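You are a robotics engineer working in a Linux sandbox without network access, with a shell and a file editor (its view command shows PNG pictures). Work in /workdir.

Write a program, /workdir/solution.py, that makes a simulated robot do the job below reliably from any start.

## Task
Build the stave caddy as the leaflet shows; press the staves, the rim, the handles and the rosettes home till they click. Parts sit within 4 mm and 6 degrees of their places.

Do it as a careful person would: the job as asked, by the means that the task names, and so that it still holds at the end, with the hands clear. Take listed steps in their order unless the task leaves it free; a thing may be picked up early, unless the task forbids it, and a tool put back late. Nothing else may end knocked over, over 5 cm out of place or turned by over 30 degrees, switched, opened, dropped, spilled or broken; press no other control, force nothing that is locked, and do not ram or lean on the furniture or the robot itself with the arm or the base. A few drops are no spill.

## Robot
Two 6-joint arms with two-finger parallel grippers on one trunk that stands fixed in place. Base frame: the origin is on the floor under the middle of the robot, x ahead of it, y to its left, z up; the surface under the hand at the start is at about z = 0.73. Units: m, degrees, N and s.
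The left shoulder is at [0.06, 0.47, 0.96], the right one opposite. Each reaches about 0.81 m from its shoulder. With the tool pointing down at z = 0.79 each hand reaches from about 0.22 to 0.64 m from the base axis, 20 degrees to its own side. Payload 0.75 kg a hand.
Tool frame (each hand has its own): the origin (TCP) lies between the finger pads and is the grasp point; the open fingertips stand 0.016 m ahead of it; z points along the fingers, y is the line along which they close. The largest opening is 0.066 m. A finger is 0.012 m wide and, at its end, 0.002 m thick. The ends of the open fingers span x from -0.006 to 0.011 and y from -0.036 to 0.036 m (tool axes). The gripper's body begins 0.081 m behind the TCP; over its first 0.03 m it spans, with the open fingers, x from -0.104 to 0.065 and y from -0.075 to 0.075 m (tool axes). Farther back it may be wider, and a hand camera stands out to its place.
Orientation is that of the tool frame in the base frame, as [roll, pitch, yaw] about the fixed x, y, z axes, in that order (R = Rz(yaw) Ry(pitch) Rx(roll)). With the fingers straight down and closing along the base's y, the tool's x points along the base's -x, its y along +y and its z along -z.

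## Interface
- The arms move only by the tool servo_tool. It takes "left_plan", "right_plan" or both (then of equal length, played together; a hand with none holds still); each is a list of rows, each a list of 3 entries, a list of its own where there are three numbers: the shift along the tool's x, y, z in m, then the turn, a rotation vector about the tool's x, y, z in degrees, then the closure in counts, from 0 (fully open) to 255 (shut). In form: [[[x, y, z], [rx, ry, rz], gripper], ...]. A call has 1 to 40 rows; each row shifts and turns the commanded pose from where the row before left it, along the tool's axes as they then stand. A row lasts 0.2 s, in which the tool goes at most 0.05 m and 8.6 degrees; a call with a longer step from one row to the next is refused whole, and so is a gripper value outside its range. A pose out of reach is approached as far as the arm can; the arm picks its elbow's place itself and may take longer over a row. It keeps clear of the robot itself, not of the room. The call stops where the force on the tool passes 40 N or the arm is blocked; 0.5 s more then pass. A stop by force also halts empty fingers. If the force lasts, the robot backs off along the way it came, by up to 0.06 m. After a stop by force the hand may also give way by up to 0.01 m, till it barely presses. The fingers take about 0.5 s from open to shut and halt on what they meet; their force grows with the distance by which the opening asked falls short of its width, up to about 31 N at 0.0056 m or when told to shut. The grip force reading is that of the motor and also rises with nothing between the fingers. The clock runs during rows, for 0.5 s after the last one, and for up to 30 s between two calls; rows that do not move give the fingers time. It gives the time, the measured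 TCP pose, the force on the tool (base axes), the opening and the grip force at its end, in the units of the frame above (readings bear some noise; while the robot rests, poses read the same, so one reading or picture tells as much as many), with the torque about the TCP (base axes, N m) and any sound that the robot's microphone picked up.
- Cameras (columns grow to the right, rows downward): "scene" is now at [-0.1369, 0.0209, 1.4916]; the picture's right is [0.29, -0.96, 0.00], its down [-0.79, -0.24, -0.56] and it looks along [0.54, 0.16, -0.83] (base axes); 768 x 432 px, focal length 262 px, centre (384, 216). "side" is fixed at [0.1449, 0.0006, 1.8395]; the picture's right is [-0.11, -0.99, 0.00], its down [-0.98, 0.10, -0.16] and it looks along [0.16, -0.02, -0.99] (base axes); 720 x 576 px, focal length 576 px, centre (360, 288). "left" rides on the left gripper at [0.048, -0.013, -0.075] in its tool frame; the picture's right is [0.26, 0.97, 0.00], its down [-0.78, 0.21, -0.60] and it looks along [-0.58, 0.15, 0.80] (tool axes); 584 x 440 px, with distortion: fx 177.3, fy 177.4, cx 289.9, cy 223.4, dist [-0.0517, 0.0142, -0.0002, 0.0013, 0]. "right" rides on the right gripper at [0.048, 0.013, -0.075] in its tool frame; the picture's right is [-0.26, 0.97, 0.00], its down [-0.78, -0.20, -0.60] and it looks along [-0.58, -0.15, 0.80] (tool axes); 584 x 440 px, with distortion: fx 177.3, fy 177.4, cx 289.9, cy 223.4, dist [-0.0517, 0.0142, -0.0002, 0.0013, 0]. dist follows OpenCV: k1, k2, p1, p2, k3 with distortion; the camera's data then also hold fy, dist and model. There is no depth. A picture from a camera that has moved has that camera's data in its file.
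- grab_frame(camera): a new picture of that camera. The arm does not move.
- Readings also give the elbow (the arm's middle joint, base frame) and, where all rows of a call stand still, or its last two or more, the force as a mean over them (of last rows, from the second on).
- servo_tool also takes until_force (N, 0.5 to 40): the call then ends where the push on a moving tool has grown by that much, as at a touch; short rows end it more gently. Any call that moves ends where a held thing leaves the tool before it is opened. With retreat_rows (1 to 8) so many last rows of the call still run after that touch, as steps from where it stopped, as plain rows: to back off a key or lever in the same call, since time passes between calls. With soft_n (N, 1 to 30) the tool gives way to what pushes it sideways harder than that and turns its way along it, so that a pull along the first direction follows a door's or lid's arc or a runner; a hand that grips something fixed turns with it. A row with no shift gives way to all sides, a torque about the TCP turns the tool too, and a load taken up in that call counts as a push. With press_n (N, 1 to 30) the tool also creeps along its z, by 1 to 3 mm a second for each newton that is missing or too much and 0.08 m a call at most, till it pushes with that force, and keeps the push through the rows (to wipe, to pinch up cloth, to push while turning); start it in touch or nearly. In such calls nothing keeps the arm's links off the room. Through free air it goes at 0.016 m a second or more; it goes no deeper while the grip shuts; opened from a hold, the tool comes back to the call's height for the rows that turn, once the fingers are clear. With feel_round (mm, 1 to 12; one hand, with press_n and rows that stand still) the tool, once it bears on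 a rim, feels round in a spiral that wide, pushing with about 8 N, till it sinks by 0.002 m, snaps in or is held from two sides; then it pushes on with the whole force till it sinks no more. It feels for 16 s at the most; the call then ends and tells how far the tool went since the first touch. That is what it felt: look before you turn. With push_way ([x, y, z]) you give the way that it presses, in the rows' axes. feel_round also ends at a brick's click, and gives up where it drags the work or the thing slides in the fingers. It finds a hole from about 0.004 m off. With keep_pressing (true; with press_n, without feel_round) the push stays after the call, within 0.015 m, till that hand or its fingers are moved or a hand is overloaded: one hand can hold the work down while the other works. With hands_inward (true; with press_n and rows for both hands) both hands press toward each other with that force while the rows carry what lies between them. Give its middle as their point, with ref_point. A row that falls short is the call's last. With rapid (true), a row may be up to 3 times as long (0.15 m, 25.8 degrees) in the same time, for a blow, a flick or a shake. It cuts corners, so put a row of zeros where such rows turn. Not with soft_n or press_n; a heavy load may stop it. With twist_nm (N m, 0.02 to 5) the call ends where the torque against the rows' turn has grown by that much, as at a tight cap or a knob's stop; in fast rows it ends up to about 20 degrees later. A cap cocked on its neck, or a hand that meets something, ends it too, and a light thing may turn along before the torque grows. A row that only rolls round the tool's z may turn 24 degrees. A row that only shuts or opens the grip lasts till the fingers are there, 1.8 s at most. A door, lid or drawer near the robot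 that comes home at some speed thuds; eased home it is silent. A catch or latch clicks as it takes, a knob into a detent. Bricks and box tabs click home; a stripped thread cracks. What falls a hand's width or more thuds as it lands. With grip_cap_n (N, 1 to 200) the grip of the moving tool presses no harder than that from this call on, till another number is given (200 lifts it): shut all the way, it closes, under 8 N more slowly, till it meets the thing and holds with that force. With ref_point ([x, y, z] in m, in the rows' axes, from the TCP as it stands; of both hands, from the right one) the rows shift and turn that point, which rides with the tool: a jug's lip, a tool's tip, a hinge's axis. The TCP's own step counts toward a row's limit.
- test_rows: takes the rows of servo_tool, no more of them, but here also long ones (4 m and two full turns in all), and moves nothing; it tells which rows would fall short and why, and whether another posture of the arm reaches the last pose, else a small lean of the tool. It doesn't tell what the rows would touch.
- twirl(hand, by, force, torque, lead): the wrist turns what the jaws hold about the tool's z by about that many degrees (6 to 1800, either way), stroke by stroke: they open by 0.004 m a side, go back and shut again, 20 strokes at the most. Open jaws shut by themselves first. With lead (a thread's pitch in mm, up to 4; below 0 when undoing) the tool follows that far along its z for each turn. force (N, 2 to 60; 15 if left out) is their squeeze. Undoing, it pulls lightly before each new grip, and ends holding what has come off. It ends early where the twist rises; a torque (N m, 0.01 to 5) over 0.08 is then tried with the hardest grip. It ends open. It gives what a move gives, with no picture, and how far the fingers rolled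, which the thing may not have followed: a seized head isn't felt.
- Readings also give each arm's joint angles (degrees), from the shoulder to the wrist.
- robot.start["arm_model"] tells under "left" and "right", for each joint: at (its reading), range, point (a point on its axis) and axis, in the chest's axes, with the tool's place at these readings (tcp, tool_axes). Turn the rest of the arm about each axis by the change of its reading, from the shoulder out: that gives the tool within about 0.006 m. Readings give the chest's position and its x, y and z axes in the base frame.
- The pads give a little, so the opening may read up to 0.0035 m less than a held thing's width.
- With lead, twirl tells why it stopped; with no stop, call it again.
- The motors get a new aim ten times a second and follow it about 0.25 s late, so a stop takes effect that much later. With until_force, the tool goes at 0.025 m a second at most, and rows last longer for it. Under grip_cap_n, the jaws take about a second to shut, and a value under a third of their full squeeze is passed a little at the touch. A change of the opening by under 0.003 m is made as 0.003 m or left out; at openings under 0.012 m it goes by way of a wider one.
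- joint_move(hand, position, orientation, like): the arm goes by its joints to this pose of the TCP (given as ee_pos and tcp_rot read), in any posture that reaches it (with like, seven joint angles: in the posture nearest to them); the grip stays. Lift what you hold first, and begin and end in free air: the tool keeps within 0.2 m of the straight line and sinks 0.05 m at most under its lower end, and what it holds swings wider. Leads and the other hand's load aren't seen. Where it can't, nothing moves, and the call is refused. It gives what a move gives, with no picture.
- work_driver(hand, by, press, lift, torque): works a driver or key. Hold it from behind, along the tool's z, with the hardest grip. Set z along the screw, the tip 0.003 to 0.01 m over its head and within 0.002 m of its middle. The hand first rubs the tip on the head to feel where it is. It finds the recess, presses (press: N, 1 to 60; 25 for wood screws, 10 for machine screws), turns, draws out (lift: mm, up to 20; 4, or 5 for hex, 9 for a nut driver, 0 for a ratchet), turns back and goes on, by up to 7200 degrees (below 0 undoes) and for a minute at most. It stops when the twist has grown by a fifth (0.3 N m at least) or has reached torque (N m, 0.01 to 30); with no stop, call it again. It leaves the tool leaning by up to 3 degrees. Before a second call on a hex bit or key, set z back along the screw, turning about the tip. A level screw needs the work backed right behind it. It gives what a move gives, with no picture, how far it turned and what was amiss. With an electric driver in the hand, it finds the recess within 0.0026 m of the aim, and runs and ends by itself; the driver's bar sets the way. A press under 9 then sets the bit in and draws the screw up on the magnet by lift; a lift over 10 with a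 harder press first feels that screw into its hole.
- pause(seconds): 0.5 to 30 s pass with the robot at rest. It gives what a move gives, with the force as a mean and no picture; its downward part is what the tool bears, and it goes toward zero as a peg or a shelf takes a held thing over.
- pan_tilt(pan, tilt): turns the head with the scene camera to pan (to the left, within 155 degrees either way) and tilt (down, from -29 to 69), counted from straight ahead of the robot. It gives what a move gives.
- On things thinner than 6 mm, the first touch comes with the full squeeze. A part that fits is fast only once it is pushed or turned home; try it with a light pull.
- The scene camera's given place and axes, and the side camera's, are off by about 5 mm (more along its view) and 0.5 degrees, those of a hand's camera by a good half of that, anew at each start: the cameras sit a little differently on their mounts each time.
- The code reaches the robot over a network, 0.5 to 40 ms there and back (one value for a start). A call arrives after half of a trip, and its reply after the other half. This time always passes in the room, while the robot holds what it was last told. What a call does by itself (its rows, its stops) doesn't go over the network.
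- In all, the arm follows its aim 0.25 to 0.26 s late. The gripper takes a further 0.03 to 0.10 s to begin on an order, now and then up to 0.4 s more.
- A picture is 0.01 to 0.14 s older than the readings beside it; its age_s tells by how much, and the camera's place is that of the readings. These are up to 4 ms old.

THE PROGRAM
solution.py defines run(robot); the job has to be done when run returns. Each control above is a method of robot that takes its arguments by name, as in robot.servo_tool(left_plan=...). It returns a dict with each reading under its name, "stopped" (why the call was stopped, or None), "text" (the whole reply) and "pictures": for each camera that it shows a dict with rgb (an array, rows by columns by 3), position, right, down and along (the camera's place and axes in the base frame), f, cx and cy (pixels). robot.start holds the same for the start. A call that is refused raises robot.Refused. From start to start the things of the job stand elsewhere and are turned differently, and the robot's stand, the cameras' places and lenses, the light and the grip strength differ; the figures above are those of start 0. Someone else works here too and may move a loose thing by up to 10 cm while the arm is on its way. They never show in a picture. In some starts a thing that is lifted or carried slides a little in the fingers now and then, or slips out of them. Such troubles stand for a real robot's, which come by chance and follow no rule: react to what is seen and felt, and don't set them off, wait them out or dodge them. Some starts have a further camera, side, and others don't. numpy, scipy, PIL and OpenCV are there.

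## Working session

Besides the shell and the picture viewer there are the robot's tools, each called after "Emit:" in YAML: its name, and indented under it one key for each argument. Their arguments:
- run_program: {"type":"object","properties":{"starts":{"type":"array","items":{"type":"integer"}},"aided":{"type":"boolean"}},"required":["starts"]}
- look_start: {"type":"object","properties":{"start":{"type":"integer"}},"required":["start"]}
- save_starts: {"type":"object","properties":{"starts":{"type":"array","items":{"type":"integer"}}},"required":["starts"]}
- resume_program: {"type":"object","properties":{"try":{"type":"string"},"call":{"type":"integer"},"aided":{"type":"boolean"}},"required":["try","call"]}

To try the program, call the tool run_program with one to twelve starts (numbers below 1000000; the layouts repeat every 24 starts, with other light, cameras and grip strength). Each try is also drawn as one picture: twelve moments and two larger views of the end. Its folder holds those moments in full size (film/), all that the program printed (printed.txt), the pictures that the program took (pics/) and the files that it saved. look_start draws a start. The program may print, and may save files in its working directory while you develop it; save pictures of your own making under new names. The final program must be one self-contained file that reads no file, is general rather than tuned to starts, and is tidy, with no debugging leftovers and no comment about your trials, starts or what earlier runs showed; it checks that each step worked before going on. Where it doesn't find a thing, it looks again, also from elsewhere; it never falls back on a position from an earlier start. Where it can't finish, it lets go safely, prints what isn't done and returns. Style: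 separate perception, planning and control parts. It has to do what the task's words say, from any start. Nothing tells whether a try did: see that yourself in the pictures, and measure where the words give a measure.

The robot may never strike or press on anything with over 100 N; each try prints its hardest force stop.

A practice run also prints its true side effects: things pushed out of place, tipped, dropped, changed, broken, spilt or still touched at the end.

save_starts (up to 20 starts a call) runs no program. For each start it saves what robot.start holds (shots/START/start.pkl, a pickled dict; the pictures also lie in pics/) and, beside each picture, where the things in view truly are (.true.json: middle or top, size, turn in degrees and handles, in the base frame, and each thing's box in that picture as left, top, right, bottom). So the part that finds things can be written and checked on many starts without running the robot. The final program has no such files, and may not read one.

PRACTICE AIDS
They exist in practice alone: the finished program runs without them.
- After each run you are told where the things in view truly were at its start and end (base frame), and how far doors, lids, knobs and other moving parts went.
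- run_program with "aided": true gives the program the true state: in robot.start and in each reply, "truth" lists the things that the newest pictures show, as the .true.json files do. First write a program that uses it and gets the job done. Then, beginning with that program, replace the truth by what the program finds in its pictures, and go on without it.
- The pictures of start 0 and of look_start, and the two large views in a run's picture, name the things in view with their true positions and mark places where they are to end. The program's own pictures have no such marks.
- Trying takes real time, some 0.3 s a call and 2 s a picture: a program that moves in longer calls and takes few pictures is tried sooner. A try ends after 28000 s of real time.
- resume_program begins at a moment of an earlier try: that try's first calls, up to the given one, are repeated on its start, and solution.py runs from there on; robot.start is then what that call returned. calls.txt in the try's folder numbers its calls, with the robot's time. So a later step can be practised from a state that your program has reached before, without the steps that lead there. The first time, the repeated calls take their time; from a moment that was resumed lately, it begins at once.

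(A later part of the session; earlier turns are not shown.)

View /workdir/v/a.png

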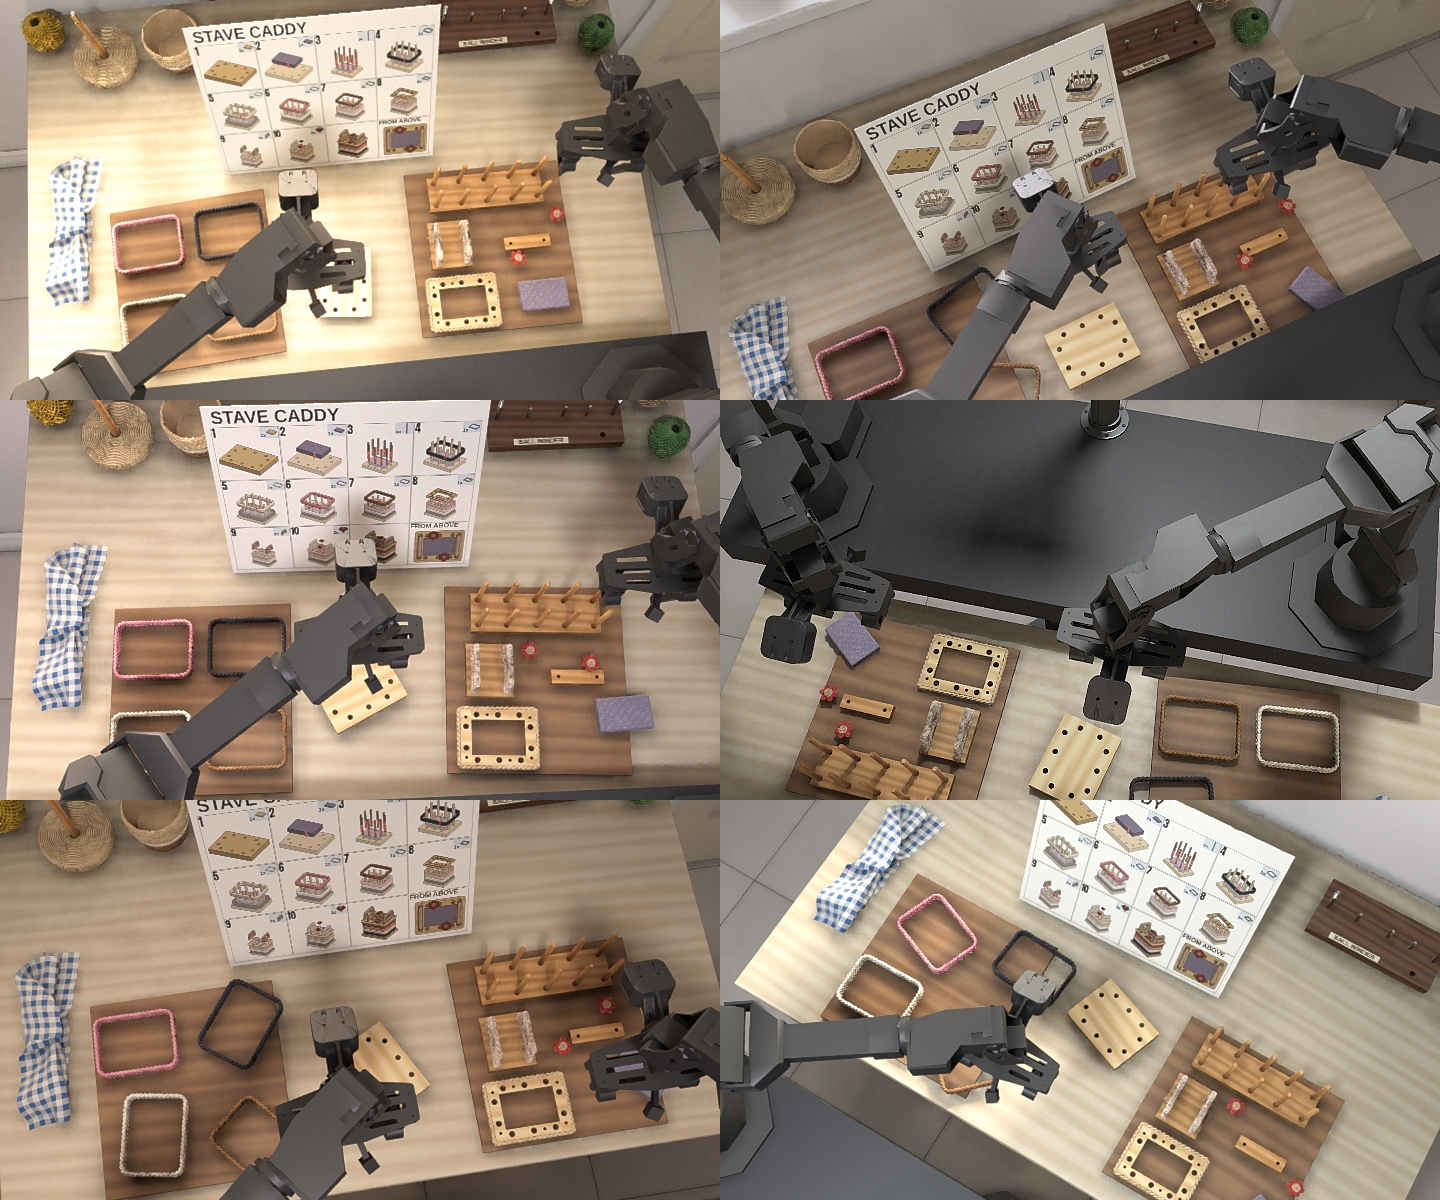

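View /workdir/v/b.png

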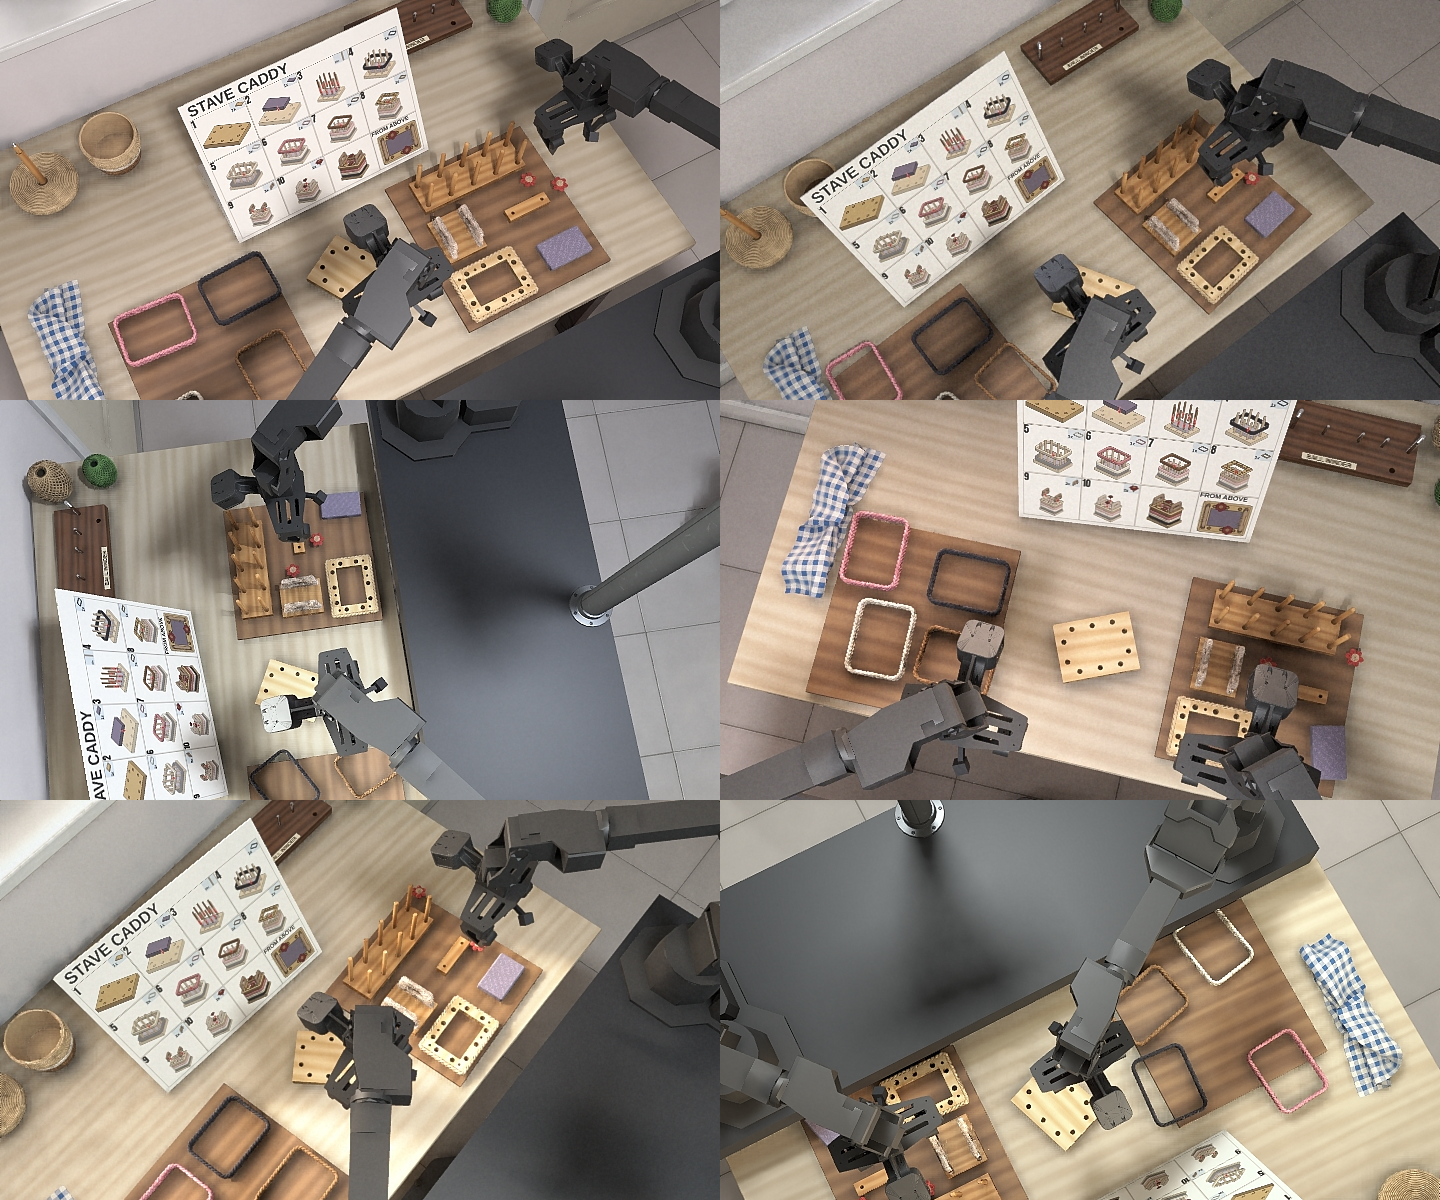

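Emit:
save_starts:
  starts: [12,13,14,15,16,17,18,19,20,21,22,23,124,1001,5002,77777,31415,271828,999,4242]

```text
shots/12: start.pkl, pics/000_scene.true.json, pics/000_right.true.json, pics/000_left.true.json, pics/000_side.true.json
shots/13: start.pkl, pics/000_scene.true.json, pics/000_right.true.json, pics/000_left.true.json, pics/000_side.true.json
shots/14: start.pkl, pics/000_scene.true.json, pics/000_right.true.json, pics/000_left.true.json, pics/000_side.true.json
shots/15: start.pkl, pics/000_scene.true.json, pics/000_right.true.json, pics/000_left.true.json, pics/000_side.true.json
shots/16: start.pkl, pics/000_scene.true.json, pics/000_right.true.json, pics/000_left.true.json, pics/000_side.true.json
shots/17: start.pkl, pics/000_scene.true.json, pics/000_right.true.json, pics/000_left.true.json, pics/000_side.true.json
shots/18: start.pkl, pics/000_scene.true.json, pics/000_right.true.json, pics/000_left.true.json, pics/000_side.true.json
shots/19: start.pkl, pics/000_scene.true.json, pics/000_right.true.json, pics/000_left.true.json, pics/000_side.true.json
shots/20: start.pkl, pics/000_scene.true.json, pics/000_right.true.json, pics/000_left.true.json, pics/000_side.true.json
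shots/21: start.pkl, pics/000_scene.true.json, pics/000_right.true.json, pics/000_left.true.json, pics/000_side.true.json
shots/22: start.pkl, pics/000_scene.true.json, pics/000_right.true.json, pics/000_left.true.json, pics/000_side.true.json
shots/23: start.pkl, pics/000_scene.true.json, pics/000_right.true.json, pics/000_left.true.json, pics/000_side.true.json
shots/124: start.pkl, pics/000_scene.true.json, pics/000_right.true.json, pics/000_left.true.json, pics/000_side.true.json
shots/1001: start.pkl, pics/000_scene.true.json, pics/000_right.true.json, pics/000_left.true.json, pics/000_side.true.json
shots/5002: start.pkl, pics/000_scene.true.json, pics/000_right.true.json, pics/000_left.true.json, pics/000_side.true.json
shots/77777: start.pkl, pics/000_scene.true.json, pics/000_right.true.json, pics/000_left.true.json, pics/000_side.true.json
shots/31415: start.pkl, pics/000_scene.true.json, pics/000_right.true.json, pics/000_left.true.json, pics/000_side.true.json
shots/271828: start.pkl, pics/000_scene.true.json, pics/000_right.true.json, pics/000_left.true.json, pics/000_side.true.json
shots/999: start.pkl, pics/000_scene.true.json, pics/000_right.true.json, pics/000_left.true.json, pics/000_side.true.json
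shots/4242: start.pkl, pics/000_scene.true.json, pics/000_right.true.json, pics/000_left.true.json, pics/000_side.true.json
```

```bash
cd /workdir && python3 -c "
import pickle, numpy as np, cv2
d=pickle.load(open('shots/2/start.pkl','rb'))
im=d['pictures']['side']['rgb']
cv2.imwrite('v/a.png',cv2.resize(im[0:180,195:495],None,fx=5,fy=5,interpolation=cv2.INTER_CUBIC)[...,::-1])
cv2.imwrite('v/b.png',cv2.resize(im[170:390,430:670],None,fx=5,fy=5,interpolation=cv2.INTER_CUBIC)[...,::-1])
"
```

```text
(no output)
```

View /workdir/v/a.png

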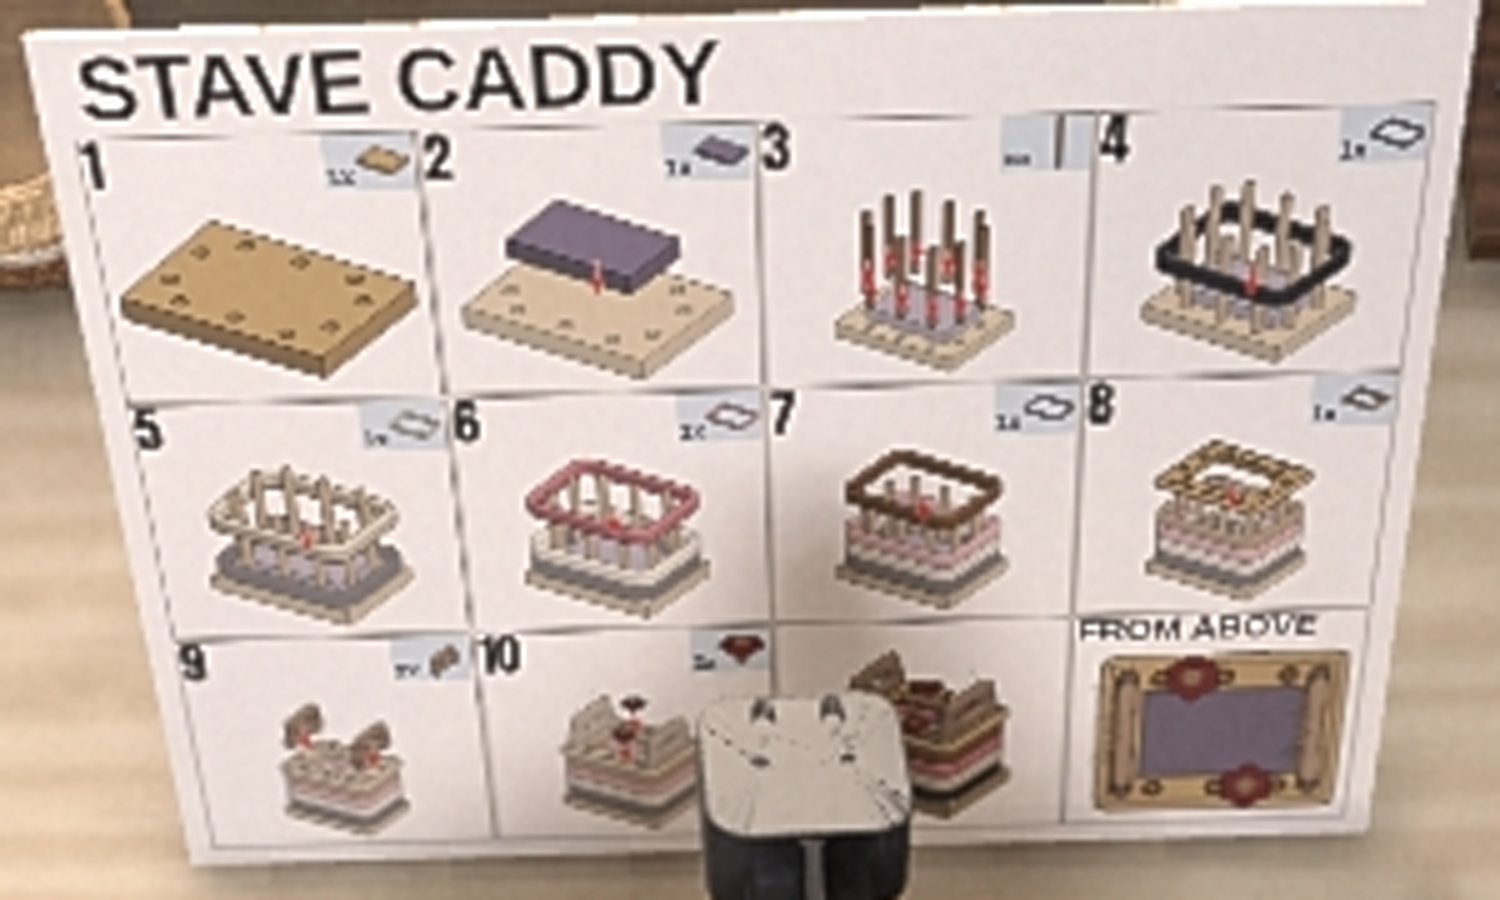

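View /workdir/v/b.png

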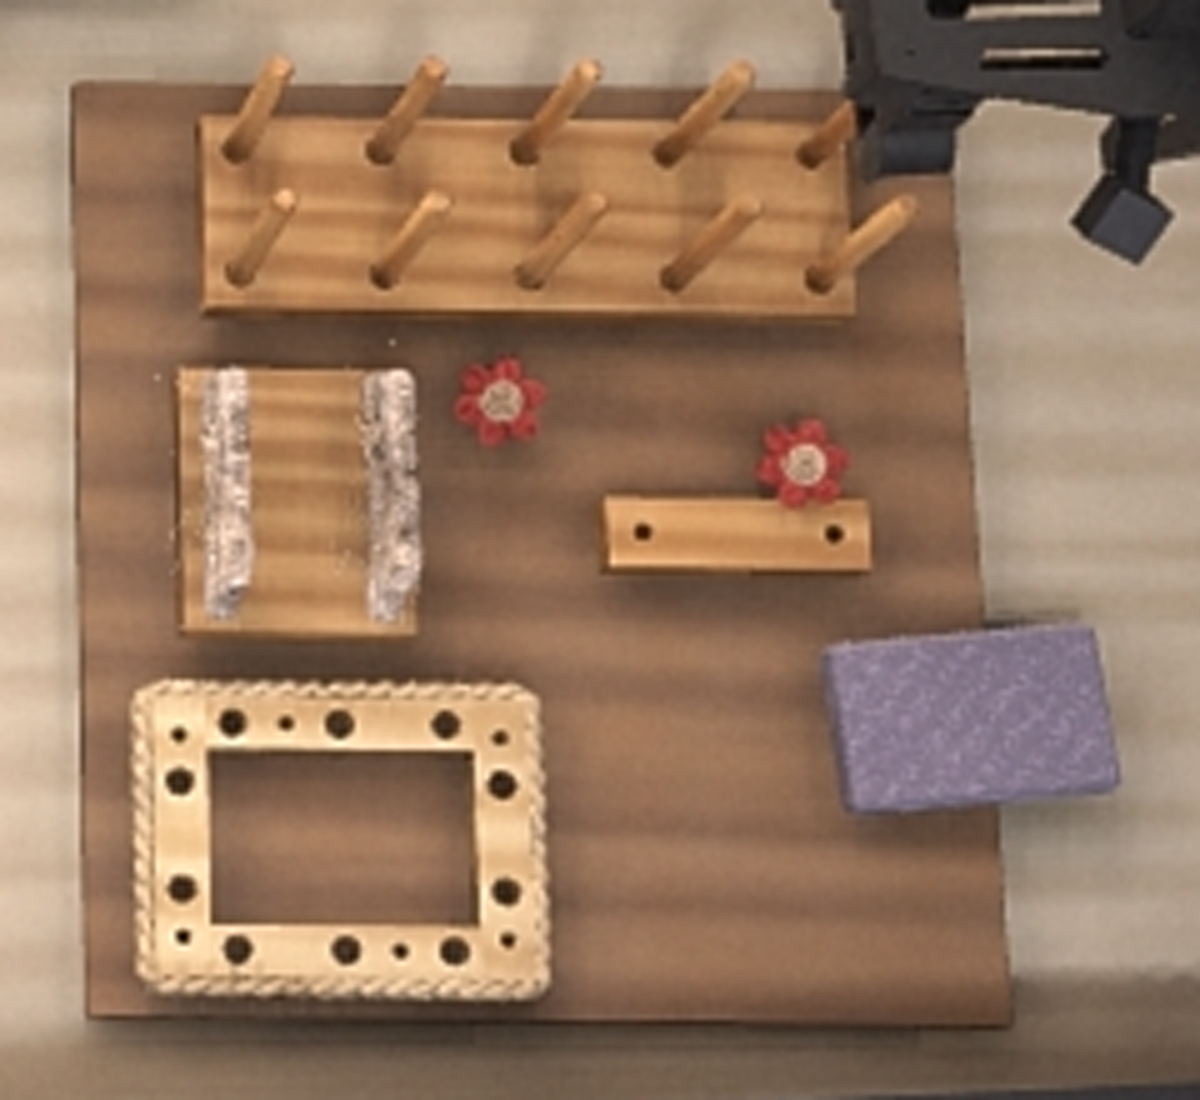

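```bash
mkdir -p /workdir/dev && cd /workdir && cat > dev/x_base.py <<'E'
import numpy as np, cv2, pickle, time, os
from scipy.spatial.transform import Rotation as Rot

def rpy2R(r): return Rot.from_euler('xyz', r, degrees=True).as_matrix()
def down(yaw=0, pitch=0, roll=0):
    # tool pointing down; yaw about world z; pitch tilts fingers forward
    return Rot.from_euler('z', yaw, degrees=True).as_matrix() @ Rot.from_euler('y', -pitch, degrees=True).as_matrix() @ Rot.from_euler('x', roll, degrees=True).as_matrix() @ np.diag([-1., 1, -1])

class X:
    def __init__(s, robot):
        s.r = robot; s.last = robot.start; s.g = {'left': 0, 'right': 0}; s.log = []
    def pose(s, h): return np.array(s.last[h+'_ee_pos']), rpy2R(s.last[h+'_tcp_rot'])
    def rows(s, p0, R0, p1, R1, g, step=0.04, astep=8):
        rv = Rot.from_matrix(R0.T @ R1).as_rotvec()
        n = int(max(1, np.ceil(np.linalg.norm(p1-p0)/step), np.ceil(np.degrees(np.linalg.norm(rv))/astep)))
        out = []; R = R0
        for i in range(n):
            out.append([list(map(float, R.T @ (p1-p0)/n)), list(map(float, np.degrees(rv)/n)), g])
            R = R @ Rot.from_rotvec(rv/n).as_matrix()
        return out
    def go(s, h, p, R=None, g=None, step=0.04, **kw):
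        p0, R0 = s.pose(h)
        if R is None: R = R0
        if g is not None: s.g[h] = g
        rows = s.rows(p0, R0, np.array(p, float), R, s.g[h], step)
        s.last = s.r.servo_tool(**{h+'_plan': rows}, **kw)
        p1, R1 = s.pose(h)
        print(h, 'go', np.round(p,4), 'err mm', np.round((p1-p)*1000,1), 'rot', np.round(np.degrees(Rot.from_matrix(R1@R.T).as_rotvec()),1), 'F', s.last[h+'_wrist_force'], 'w', s.last[h+'_width'], s.last['stopped'], 't', s.last['time_s'], list(s.last.get('pictures',{})))
        return s.last
    def pic(s, cam, tag=''):
        r = s.r.grab_frame(camera=cam)
        s.log.append((tag, cam, r, s.last))
        return r
    def save(s, name='log.pkl'):
        pickle.dump(s.log, open(name, 'wb'))
E
cat dev/x_base.py - > solution.py <<'E'
def run(robot):
    x = X(robot)
    print(os.getcwd(), dir(robot))
    r = x.go('left', [0.33, 0.30, 1.0], down())
    print(r['text']); print(r.keys())
    r = x.go('left', [0.33, 0.30, 1.0], down())
    r = x.go('left', [0.33, 0.30, 1.0], down())
    for i in range(3):
        x.last = robot.servo_tool(left_plan=[[[0,0,0],[0,0,0],0]])
        print(x.pose('left')[0])
    for i in range(6):
        x.last = robot.servo_tool(left_plan=[[[0.001,0,0],[0,0,0],0]])
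        print(x.pose('left')[0])
    for i in range(6):
        x.last = robot.servo_tool(left_plan=[[[0.0,0.001,0],[0,0,0],0]])
        print(x.pose('left')[0])
    for i in range(6):
        x.last = robot.servo_tool(left_plan=[[[0.0,0.0,0.001],[0,0,0],0]])
        print(x.pose('left')[0])
    r = x.pic('left'); print(r['text']); print(r.keys())
    x.go('left', [0.38, 0.30, 0.85], down()); x.pic('left')
    x.go('left', [0.25, 0.30, 0.85], down()); x.pic('left')
    x.go('left', [0.25, 0.30, 1.0], down())
    x.go('right', [0.30, -0.05, 1.0], down()); x.pic('right')
    x.go('right', [0.34, 0.03, 0.85], down()); x.pic('right')
    x.go('right', [0.34, 0.03, 0.79], down()); x.pic('right')
    x.go('right', [0.50, 0.0, 0.88], down(0,25)); x.pic('right')
    x.go('right', [0.53, -0.08, 0.83], down(0,25)); x.pic('right')
    x.go('right', [0.53, 0.04, 0.83], down(0,25)); x.pic('right')
    x.go('right', [0.40, -0.1, 0.92], down())
    x.go('right', [0.28, -0.20, 0.80], down()); x.pic('right')
    x.go('right', [0.36, -0.20, 0.84], down()); x.pic('right')
    x.go('right', [0.36, -0.30, 0.80], down()); x.pic('right')
    x.go('right', [0.36, -0.30, 0.88], down()); x.pic('right')
    x.go('right', [0.47, -0.28, 0.88], down()); x.pic('right')
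    r = robot.pan_tilt(pan=0, tilt=50); print(r['text']); x.pic('scene'); x.pic('side')
    x.save()
E
```

```text
(no output)
```

Emit:
run_program:
  starts: [0]
  aided: true

```text
start 0: the program ran to its end; ended at 41 s after 56 calls; force stops 0; side effects: none; picture: runs/003_start0/film.png
truly, at the start (base frame, m): drilled caddy base middle [0.343, 0.019, 0.739], turned -5.0 degrees; lining pad middle [0.28, -0.36, 0.745], turned -90.0 degrees; plaited band middle [0.466, 0.233, 0.747], turned -86.0 degrees; plaited band middle [0.296, 0.382, 0.747], turned -86.0 degrees; plaited band middle [0.456, 0.393, 0.747], turned -86.0 degrees; plaited band middle [0.307, 0.223, 0.747], turned -86.0 degrees; wooden stave middle [0.475, -0.175, 0.786], turned -90.0 degrees; wooden stave middle [0.475, -0.225, 0.786], turned -90.0 degrees; wooden stave middle [0.475, -0.275, 0.786], turned -90.0 degrees; wooden stave middle [0.475, -0.325, 0.786], turned -90.0 degrees; wooden stave middle [0.475, -0.375, 0.786], turned -90.0 degrees; wooden stave middle [0.52, -0.175, 0.786], turned -90.0 degrees; wooden stave middle [0.52, -0.225, 0.786], turned -90.0 degrees; wooden stave middle [0.52, -0.275, 0.786], turned -90.0 degrees; wooden stave middle [0.52, -0.325, 0.786], turned -90.0 degrees; wooden stave middle [0.52, -0.375, 0.786], turned -90.0 degrees
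truly, at the end (base frame, m): drilled caddy base middle [0.343, 0.019, 0.739], turned -5.0 degrees; lining pad middle [0.28, -0.36, 0.745], turned -90.0 degrees; plaited band middle [0.466, 0.233, 0.747], turned -86.0 degrees; plaited band middle [0.296, 0.382, 0.747], turned -86.0 degrees; plaited band middle [0.456, 0.393, 0.747], turned -86.0 degrees; plaited band middle [0.307, 0.223, 0.747], turned -86.0 degrees; wooden stave middle [0.475, -0.175, 0.786], turned -90.0 degrees; wooden stave middle [0.475, -0.225, 0.786], turned -90.0 degrees; wooden stave middle [0.475, -0.275, 0.786], turned -90.0 degrees; wooden stave middle [0.475, -0.325, 0.786], turned -90.0 degrees; wooden stave middle [0.475, -0.375, 0.786], turned -90.0 degrees; wooden stave middle [0.52, -0.175, 0.786], turned -90.0 degrees; wooden stave middle [0.52, -0.225, 0.786], turned -90.0 degrees; wooden stave middle [0.52, -0.275, 0.786], turned -90.0 degrees; wooden stave middle [0.52, -0.325, 0.786], turned -90.0 degrees; wooden stave middle [0.52, -0.375, 0.786], turned -90.0 degrees
ct_keys(['stopped', 'text', 'taken', 'truth', 'pictures'])
left go [0.38 0.3  0.85] err mm [-1.9  1.3 -0.9] rot [0.2 0.4 0.2] F [-3.1, 0.8, -0.3] w 0.066 None t 20.3 []
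left go [0.25 0.3  0.85] err mm [ 5.   0.6 -0.9] rot [-0.2 -0.2 -0.5] F [2.0, -2.2, -0.5] w 0.066 None t 21.7 []
left go [0.25 0.3  1.  ] err mm [-6.6  2.2 -3.5] rot [ 0.6  0.2 -0. ] F [1.0, -0.1, -2.4] w 0.066 None t 23.1 []
right go [ 0.3  -0.05  1.  ] err mm [-0.9 -4.6 -3.3] rot [-0.9 -0.   0.3] F [-3.0, -3.9, -0.8] w 0.066 None t 25.4 []
right go [0.34 0.03 0.85] err mm [ 4.8  2.4 -0.1] rot [-0.3 -0.2 -0.4] F [-3.0, -5.8, -1.0] w 0.066 None t 27.0 []
right go [0.34 0.03 0.79] err mm [2.9 3.3 4.4] rot [ 0.7 -0.5 -0.3] F [1.1, 0.6, 0.9] w 0.066 None t 28.0 []
right go [0.5  0.   0.88] err mm [-5.9  0.2 -4.7] rot [-0.3  1.1  0.2] F [-3.3, -5.6, 0.9] w 0.066 None t 29.6 []
right go [ 0.53 -0.08  0.83] err mm [  1.8  -0.7 -11.1] rot [-0.5  0.6  0. ] F [4.1, 4.2, -0.7] w 0.066 None t 30.9 []
right go [0.53 0.04 0.83] err mm [  0.8 -42.8  11.8] rot [ 0.6 -1.2  0. ] F [-3.2, -2.2, 0.3] w 0.066 None t 32.1 []
right go [ 0.4  -0.1   0.92] err mm [  0.6   1.6 -10.6] rot [-0.6  0.2  0.5] F [1.5, 4.7, -0.7] w 0.066 None t 33.7 []
right go [ 0.28 -0.2   0.8 ] err mm [ 1.  -1.5  4.1] rot [ 0.3 -0.1  0.2] F [2.5, 2.3, -2.8] w 0.066 None t 35.3 []
right go [ 0.36 -0.2   0.84] err mm [-4.9 -1.8  1.5] rot [ 0.7 -0.2 -0.7] F [-1.9, -2.0, 0.0] w 0.066 None t 36.4 []
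right go [ 0.36 -0.3   0.8 ] err mm [ 3.1  3.6 -2.4] rot [-0.   0.6 -0. ] F [1.9, 1.8, -1.2] w 0.066 None t 37.6 []
right go [ 0.36 -0.3   0.88] err mm [-3.9 -1.  -2.5] rot [-0.4  0.6  0.3] F [-0.2, 0.8, -2.1] w 0.066 None t 38.8 []
right go [ 0.47 -0.28  0.88] err mm [0.1 0.1 7.8] rot [ 0.3 -0.4  0. ] F [-2.9, -2.2, 0.3] w 0.066 None t 40.0 []
time_s: 41.2
left_ee_pos: [0.2441, 0.3007, 1.0001]
left_tcp_rot: [179.7, 0.2, 180.0]
left_wrist_force: [0.4, 0.1, -1.2]
left_torque: [-0.05, 0.02, -0.04]
left_width: 0.066
left_finger_force: 0.2
left_joint angles: [42.8, -19.3, 0.0, 121.4, -0.3, 78.0, 42.8]
left_elbow: [0.029, 0.4991, 1.2629]
right_ee_pos: [0.4717, -0.2789, 0.8877]
right_tcp_rot: [179.6, 0.6, -180.0]
right_wrist_force: [-0.9, -0.5, 0.3]
right_torque: [0.03, 0.04, -0.05]
right_width: 0.066
right_finger_force: 0.1
right_joint angles: [24.8, 24.2, 0.0, 89.8, 0.2, 65.4, 24.7]
right_elbow: [0.221, -0.3961, 1.2089]
chest position: [0.0002, -0.0, 0.9602]
chest axes: [[1.0, 0.0, 0.0], [0.0, 1.0, 0.0], [0.0, 0.0, 1.0]]
head pan, tilt: [0.1, 50.1]
```

```bash
cd /workdir && ls -R runs | head -80 && cat runs/003_start0/printed.txt | head -90; cat runs/003_start0/calls.txt | head -20
```

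```text
runs:
003_start0

runs/003_start0:
calls.txt
film
film.png
log.pkl
pics
printed.txt
solution.py

runs/003_start0/film:
00_0s.png
01_6s.png
02_11s.png
03_11s.png
04_16s.png
05_22s.png
06_27s.png
07_32s.png
08_38s.png
09_38s.png
10_41s.png
11_41s.png

runs/003_start0/pics:
000_left.json
000_left.png
000_right.json
000_right.png
000_scene.json
000_scene.png
000_side.json
000_side.png
028_left.json
028_left.png
030_left.json
030_left.png
033_left.json
033_left.png
036_right.json
036_right.png
039_right.json
039_right.png
041_right.json
041_right.png
043_right.json
043_right.png
045_right.json
045_right.png
048_right.json
048_right.png
051_right.json
051_right.png
053_right.json
053_right.png
056_right.json
056_right.png
058_right.json
058_right.png
060_right.json
060_right.png
062_scene.json
062_scene.png
063_side.json
063_side.png
/workdir/runs/003_start0 ['Refused', '__class__', '__copy__', '__deepcopy__', '__delattr__', '__dict__', '__dir__', '__doc__', '__eq__', '__firstlineno__', '__format__', '__ge__', '__getattr__', '__getattribute__', '__getstate__', '__gt__', '__hash__', '__init__', '__init_subclass__', '__le__', '__lt__', '__module__', '__ne__', '__new__', '__reduce__', '__reduce_ex__', '__repr__', '__setattr__', '__sizeof__', '__static_attributes__', '__str__', '__subclasshook__', '__weakref__', '_answer', '_n', 'start']
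left go [0.33 0.3  1.  ] err mm [ 0.4 -1.4 -0.2] rot [-0.5  0.4  0.4] F [2.0, -1.8, 0.4] w 0.066 None t 2.0 []
time_s: 2.0
left_ee_pos: [0.3304, 0.2986, 0.9998]
left_tcp_rot: [-179.5, -0.4, -179.6]
left_wrist_force: [2.0, -1.8, 0.4]
left_torque: [-0.01, 0.03, 0.04]
left_width: 0.066
left_finger_force: 0.1
left_joint angles: [32.0, -6.0, 0.0, 108.6, 0.7, 77.6, 32.1]
left_elbow: [0.084, 0.4549, 1.2648]
right_ee_pos: [0.4376, -0.3689, 1.0027]
right_tcp_rot: [-179.6, -1.0, -179.9]
right_wrist_force: [0.5, 0.3, 0.8]
right_torque: [0.01, 0.05, 0.0]
right_width: 0.066
right_finger_force: 0.0
right_joint angles: [15.0, 7.6, 0.0, 91.5, -0.1, 82.0, 14.9]
right_elbow: [0.1551, -0.4441, 1.25]
left joints allow a turn about the tool's z of: [200.0, -140.0]
chest position: [0.0002, -0.0, 0.9602]
chest axes: [[1.0, 0.0, 0.0], [0.0, 1.0, 0.0], [0.0, 0.0, 1.0]]
head pan, tilt: [16.6, 55.9]
dict_keys(['stopped', 'text', 'time_s', 'left_ee_pos', 'left_tcp_rot', 'left_wrist_force', 'left_torque', 'left_width', 'left_finger_force', 'left_joint angles', 'left_elbow', 'right_ee_pos', 'right_tcp_rot', 'right_wrist_force', 'right_torque', 'right_width', 'right_finger_force', 'right_joint angles', 'right_elbow', "left joints allow a turn about the tool's z of", 'chest position', 'chest axes', 'head pan, tilt', 'truth', 'pictures'])
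left go [0.33 0.3  1.  ] err mm [ 0.6  0.8 -0.3] rot [-0.1 -0.1 -0. ] F [2.1, -2.0, 0.6] w 0.066 None t 2.7 []
left go [0.33 0.3  1.  ] err mm [-0.1  0.5 -0.5] rot [ 0.  -0.  -0.2] F [3.0, -2.0, -0.1] w 0.066 None t 3.5 []
[0.3298 0.3005 0.9995]
[0.3296 0.3006 0.9994]
[0.3295 0.3006 0.9994]
[0.3295 0.3006 0.9993]
[0.3284 0.3003 0.9995]
[0.3273 0.3004 0.9998]
[0.3265 0.3011 1.0002]
[0.3247 0.301  0.9998]
[0.3246 0.3011 0.9998]
[0.3243 0.3012 1.0003]
[0.3229 0.302  0.9997]
[0.3228 0.3021 0.9993]
[0.3227 0.3022 0.9994]
[0.3221 0.3034 0.9991]
[0.3223 0.3048 0.9985]
[0.3222 0.3048 0.9984]
[0.3222 0.3053 0.9972]
[0.3222 0.3053 0.9971]
[0.3225 0.3051 0.9967]
[0.3223 0.3055 0.9956]
[0.3224 0.3055 0.9955]
taken
dict_keys(['stopped', 'text', 'taken', 'truth', 'pictures'])
left go [0.38 0.3  0.85] err mm [-1.9  1.3 -0.9] rot [0.2 0.4 0.2] F [-3.1, 0.8, -0.3] w 0.066 None t 20.3 []
left go [0.25 0.3  0.85] err mm [ 5.   0.6 -0.9] rot [-0.2 -0.2 -0.5] F [2.0, -2.2, -0.5] w 0.066 None t 21.7 []
left go [0.25 0.3  1.  ] err mm [-6.6  2.2 -3.5] rot [ 0.6  0.2 -0. ] F [1.0, -0.1, -2.4] w 0.066 None t 23.1 []
right go [ 0.3  -0.05  1.  ] err mm [-0.9 -4.6 -3.3] rot [-0.9 -0.   0.3] F [-3.0, -3.9, -0.8] w 0.066 None t 25.4 []
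right go [0.34 0.03 0.85] err mm [ 4.8  2.4 -0.1] rot [-0.3 -0.2 -0.4] F [-3.0, -5.8, -1.0] w 0.066 None t 27.0 []
right go [0.34 0.03 0.79] err mm [2.9 3.3 4.4] rot [ 0.7 -0.5 -0.3] F [1.1, 0.6, 0.9] w 0.066 None t 28.0 []
right go [0.5  0.   0.88] err mm [-5.9  0.2 -4.7] rot [-0.3  1.1  0.2] F [-3.3, -5.6, 0.9] w 0.066 None t 29.6 []
right go [ 0.53 -0.08  0.83] err mm [  1.8  -0.7 -11.1] rot [-0.5  0.6  0. ] F [4.1, 4.2, -0.7] w 0.066 None t 30.9 []
right go [0.53 0.04 0.83] err mm [  0.8 -42.8  11.8] rot [ 0.6 -1.2  0. ] F [-3.2, -2.2, 0.3] w 0.066 None t 32.1 []
right go [ 0.4  -0.1   0.92] err mm [  0.6   1.6 -10.6] rot [-0.6  0.2  0.5] F [1.5, 4.7, -0.7] w 0.066 None t 33.7 []
right go [ 0.28 -0.2   0.8 ] err mm [ 1.  -1.5  4.1] rot [ 0.3 -0.1  0.2] F [2.5, 2.3, -2.8] w 0.066 None t 35.3 []
right go [ 0.36 -0.2   0.84] err mm [-4.9 -1.8  1.5] rot [ 0.7 -0.2 -0.7] F [-1.9, -2.0, 0.0] w 0.066 None t 36.4 []
right go [ 0.36 -0.3   0.8 ] err mm [ 3.1  3.6 -2.4] rot [-0.   0.6 -0. ] F [1.9, 1.8, -1.2] w 0.066 None t 37.6 []
right go [ 0.36 -0.3   0.88] err mm [-3.9 -1.  -2.5] rot [-0.4  0.6  0.3] F [-0.2, 0.8, -2.1] w 0.066 None t 38.8 []
right go [ 0.47 -0.28  0.88] err mm [0.1 0.1 7.8] rot [ 0.3 -0.4  0. ] F [-2.9, -2.2, 0.3] w 0.066 None t 40.0 []
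time_s: 41.2
left_ee_pos: [0.2441, 0.3007, 1.0001]
left_tcp_rot: [179.7, 0.2, 180.0]
left_wrist_force: [0.4, 0.1, -1.2]
left_torque: [-0.05, 0.02, -0.04]
left_width: 0.066
left_finger_force: 0.2
left_joint angles: [42.8, -19.3, 0.0, 121.4, -0.3, 78.0, 42.8]
left_elbow: [0.029, 0.4991, 1.2629]
right_ee_pos: [0.4717, -0.2789, 0.8877]
right_tcp_rot: [179.6, 0.6, -180.0]
right_wrist_force: [-0.9, -0.5, 0.3]
right_torque: [0.03, 0.04, -0.05]
right_width: 0.066
right_finger_force: 0.1
right_joint angles: [24.8, 24.2, 0.0, 89.8, 0.2, 65.4, 24.7]
right_elbow: [0.221, -0.3961, 1.2089]
chest position: [0.0002, -0.0, 0.9602]
chest axes: [[1.0, 0.0, 0.0], [0.0, 1.0, 0.0], [0.0, 0.0, 1.0]]
head pan, tilt: [0.1, 50.1]
1 2.0 s servo_tool
2 2.7 s servo_tool
3 3.5 s servo_tool
4 4.2 s servo_tool
5 4.9 s servo_tool
6 5.7 s servo_tool
7 6.4 s servo_tool
8 7.2 s servo_tool
9 7.9 s servo_tool
10 8.6 s servo_tool
11 9.4 s servo_tool
12 10.1 s servo_tool
13 10.8 s servo_tool
14 11.6 s servo_tool
15 12.3 s servo_tool
16 13.1 s servo_tool
17 13.8 s servo_tool
18 14.5 s servo_tool
19 15.3 s servo_tool
20 16.0 s servo_tool
```

View /workdir/runs/003_start0/film.png

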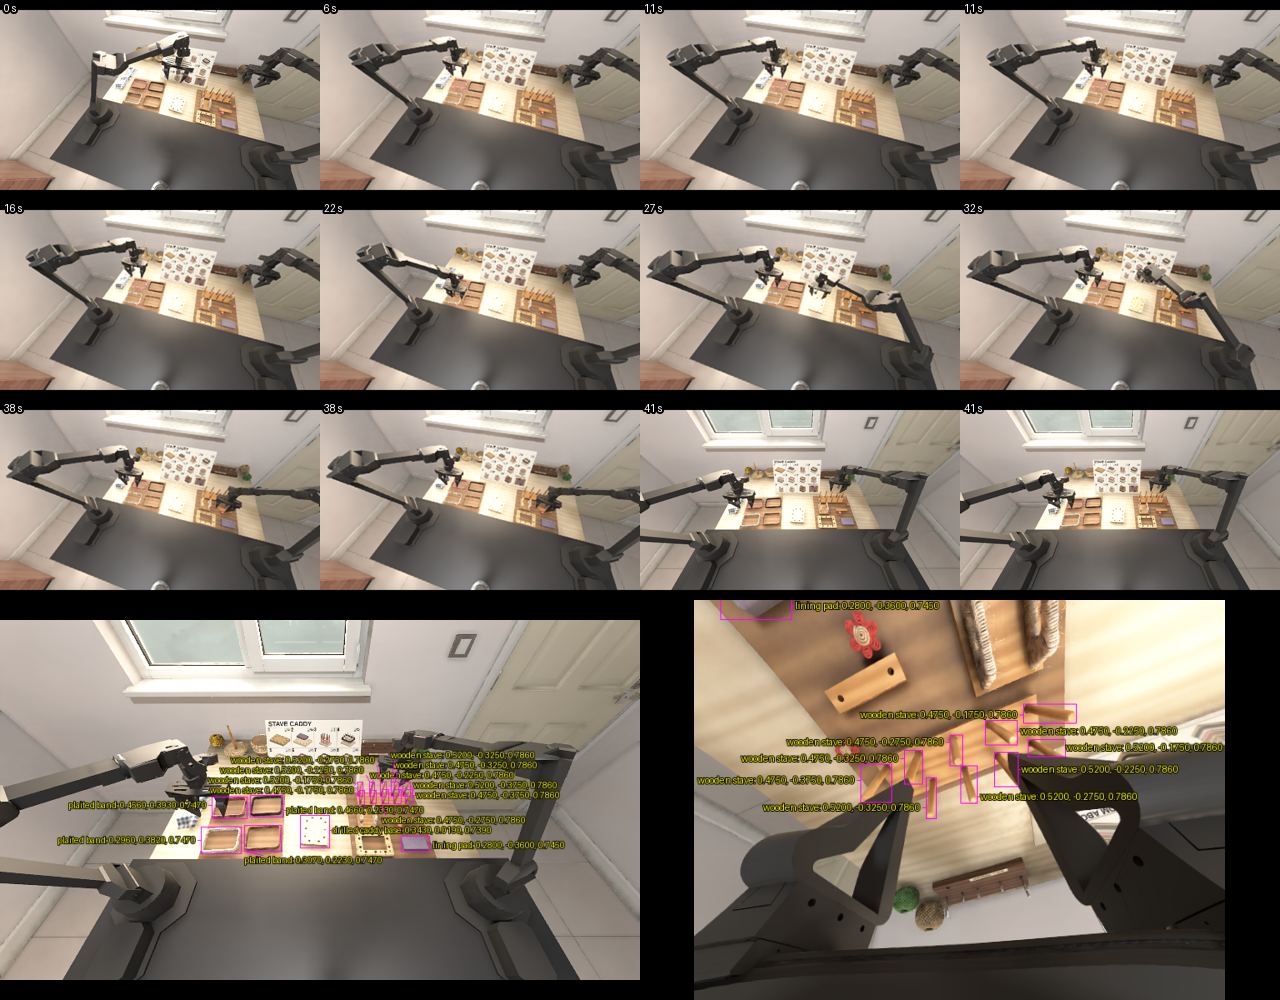

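```bash
cd /workdir && cat > dev/mont.py <<'E'
import sys, cv2, numpy as np, os
def mont(files, out, cols=3, scale=1.0, crop=None):
    ims=[]
    for f in files:
        im=cv2.imread(f) if isinstance(f,str) else f
        if crop: im=im[crop[1]:crop[3],crop[0]:crop[2]]
        im=cv2.resize(im,None,fx=scale,fy=scale,interpolation=cv2.INTER_CUBIC if scale>1 else cv2.INTER_AREA)
        if isinstance(f,str): cv2.putText(im,os.path.basename(f)[:-4],(4,14),0,0.5,(0,255,255),1)
        ims.append(im)
    H=max(i.shape[0] for i in ims); W=max(i.shape[1] for i in ims)
    ims=[cv2.copyMakeBorder(i,0,H-i.shape[0]+2,0,W-i.shape[1]+2,0) for i in ims]
    while len(ims)%cols: ims.append(np.zeros_like(ims[0]))
    cv2.imwrite(out,np.vstack([np.hstack(ims[i:i+cols]) for i in range(0,len(ims),cols)]))
if __name__=='__main__':
    import argparse
    a=argparse.ArgumentParser(); a.add_argument('files',nargs='+'); a.add_argument('-o',default='/workdir/v/a.png'); a.add_argument('-c',type=int,default=3); a.add_argument('-s',type=float,default=1); a.add_argument('--crop',type=int,nargs=4)
    a=a.parse_args(); mont(a.files,a.o,a.c,a.s,a.crop)
E
cd runs/003_start0/pics; python3 /workdir/dev/mont.py 030_left.png 033_left.png 039_right.png 041_right.png 043_right.png 045_right.png 051_right.png 053_right.png 056_right.png
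```

```text
(no output)
```

View /workdir/v/a.png

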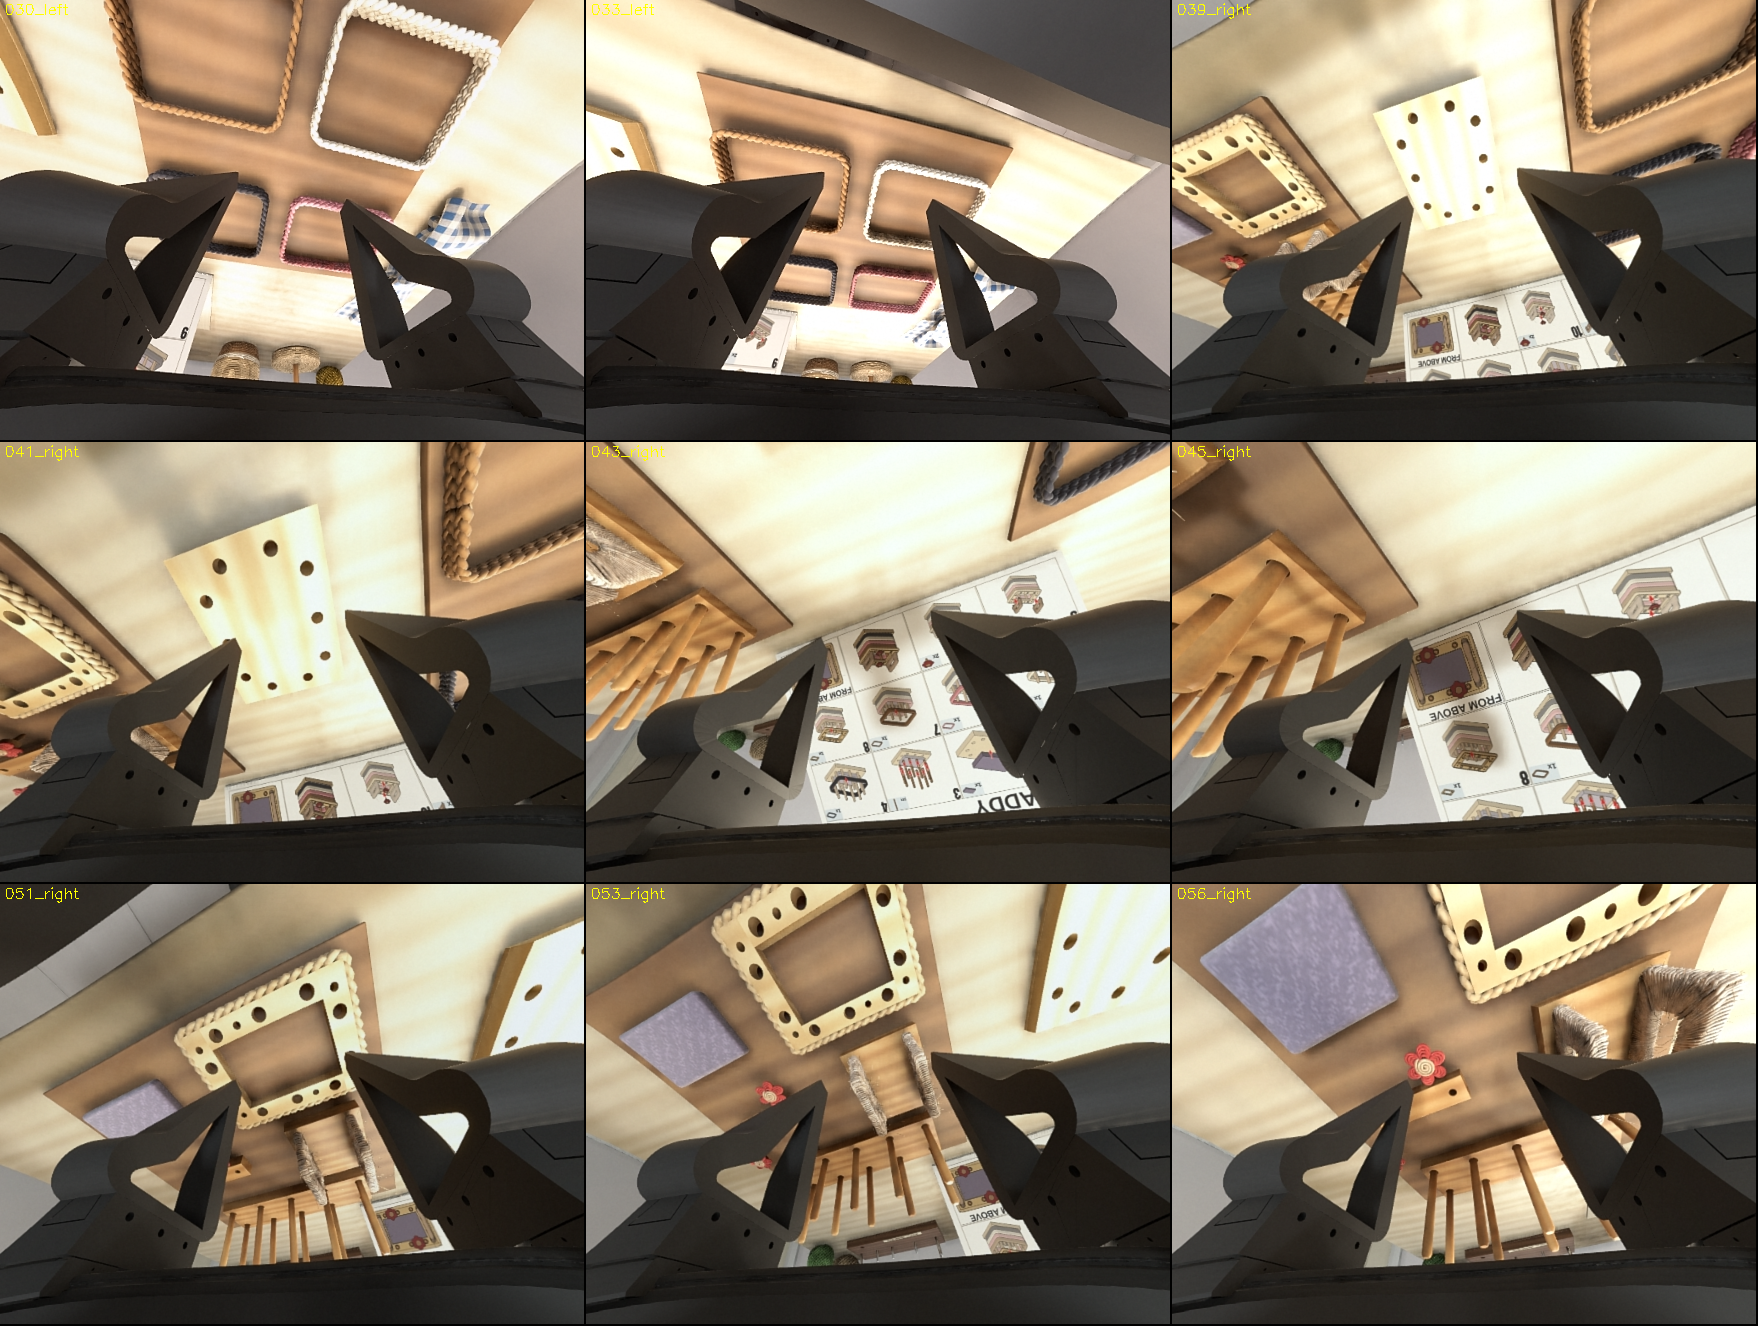

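```bash
cd /workdir/runs/003_start0/pics; python3 - <<'E'
import cv2,sys
sys.path.insert(0,'/workdir/dev')
from mont import mont
a=cv2.imread('056_right.png')[0:260,200:584]
b=cv2.imread('045_right.png')[130:390,180:564][::-1,::-1]
c=cv2.imread('048_right.png')[130:390,180:564][::-1,::-1]
d=cv2.imread('060_right.png')[0:260,100:484]
mont([a,b,c,d],'/workdir/v/a.png',2,2.4)
E
```

```text
(no output)
```

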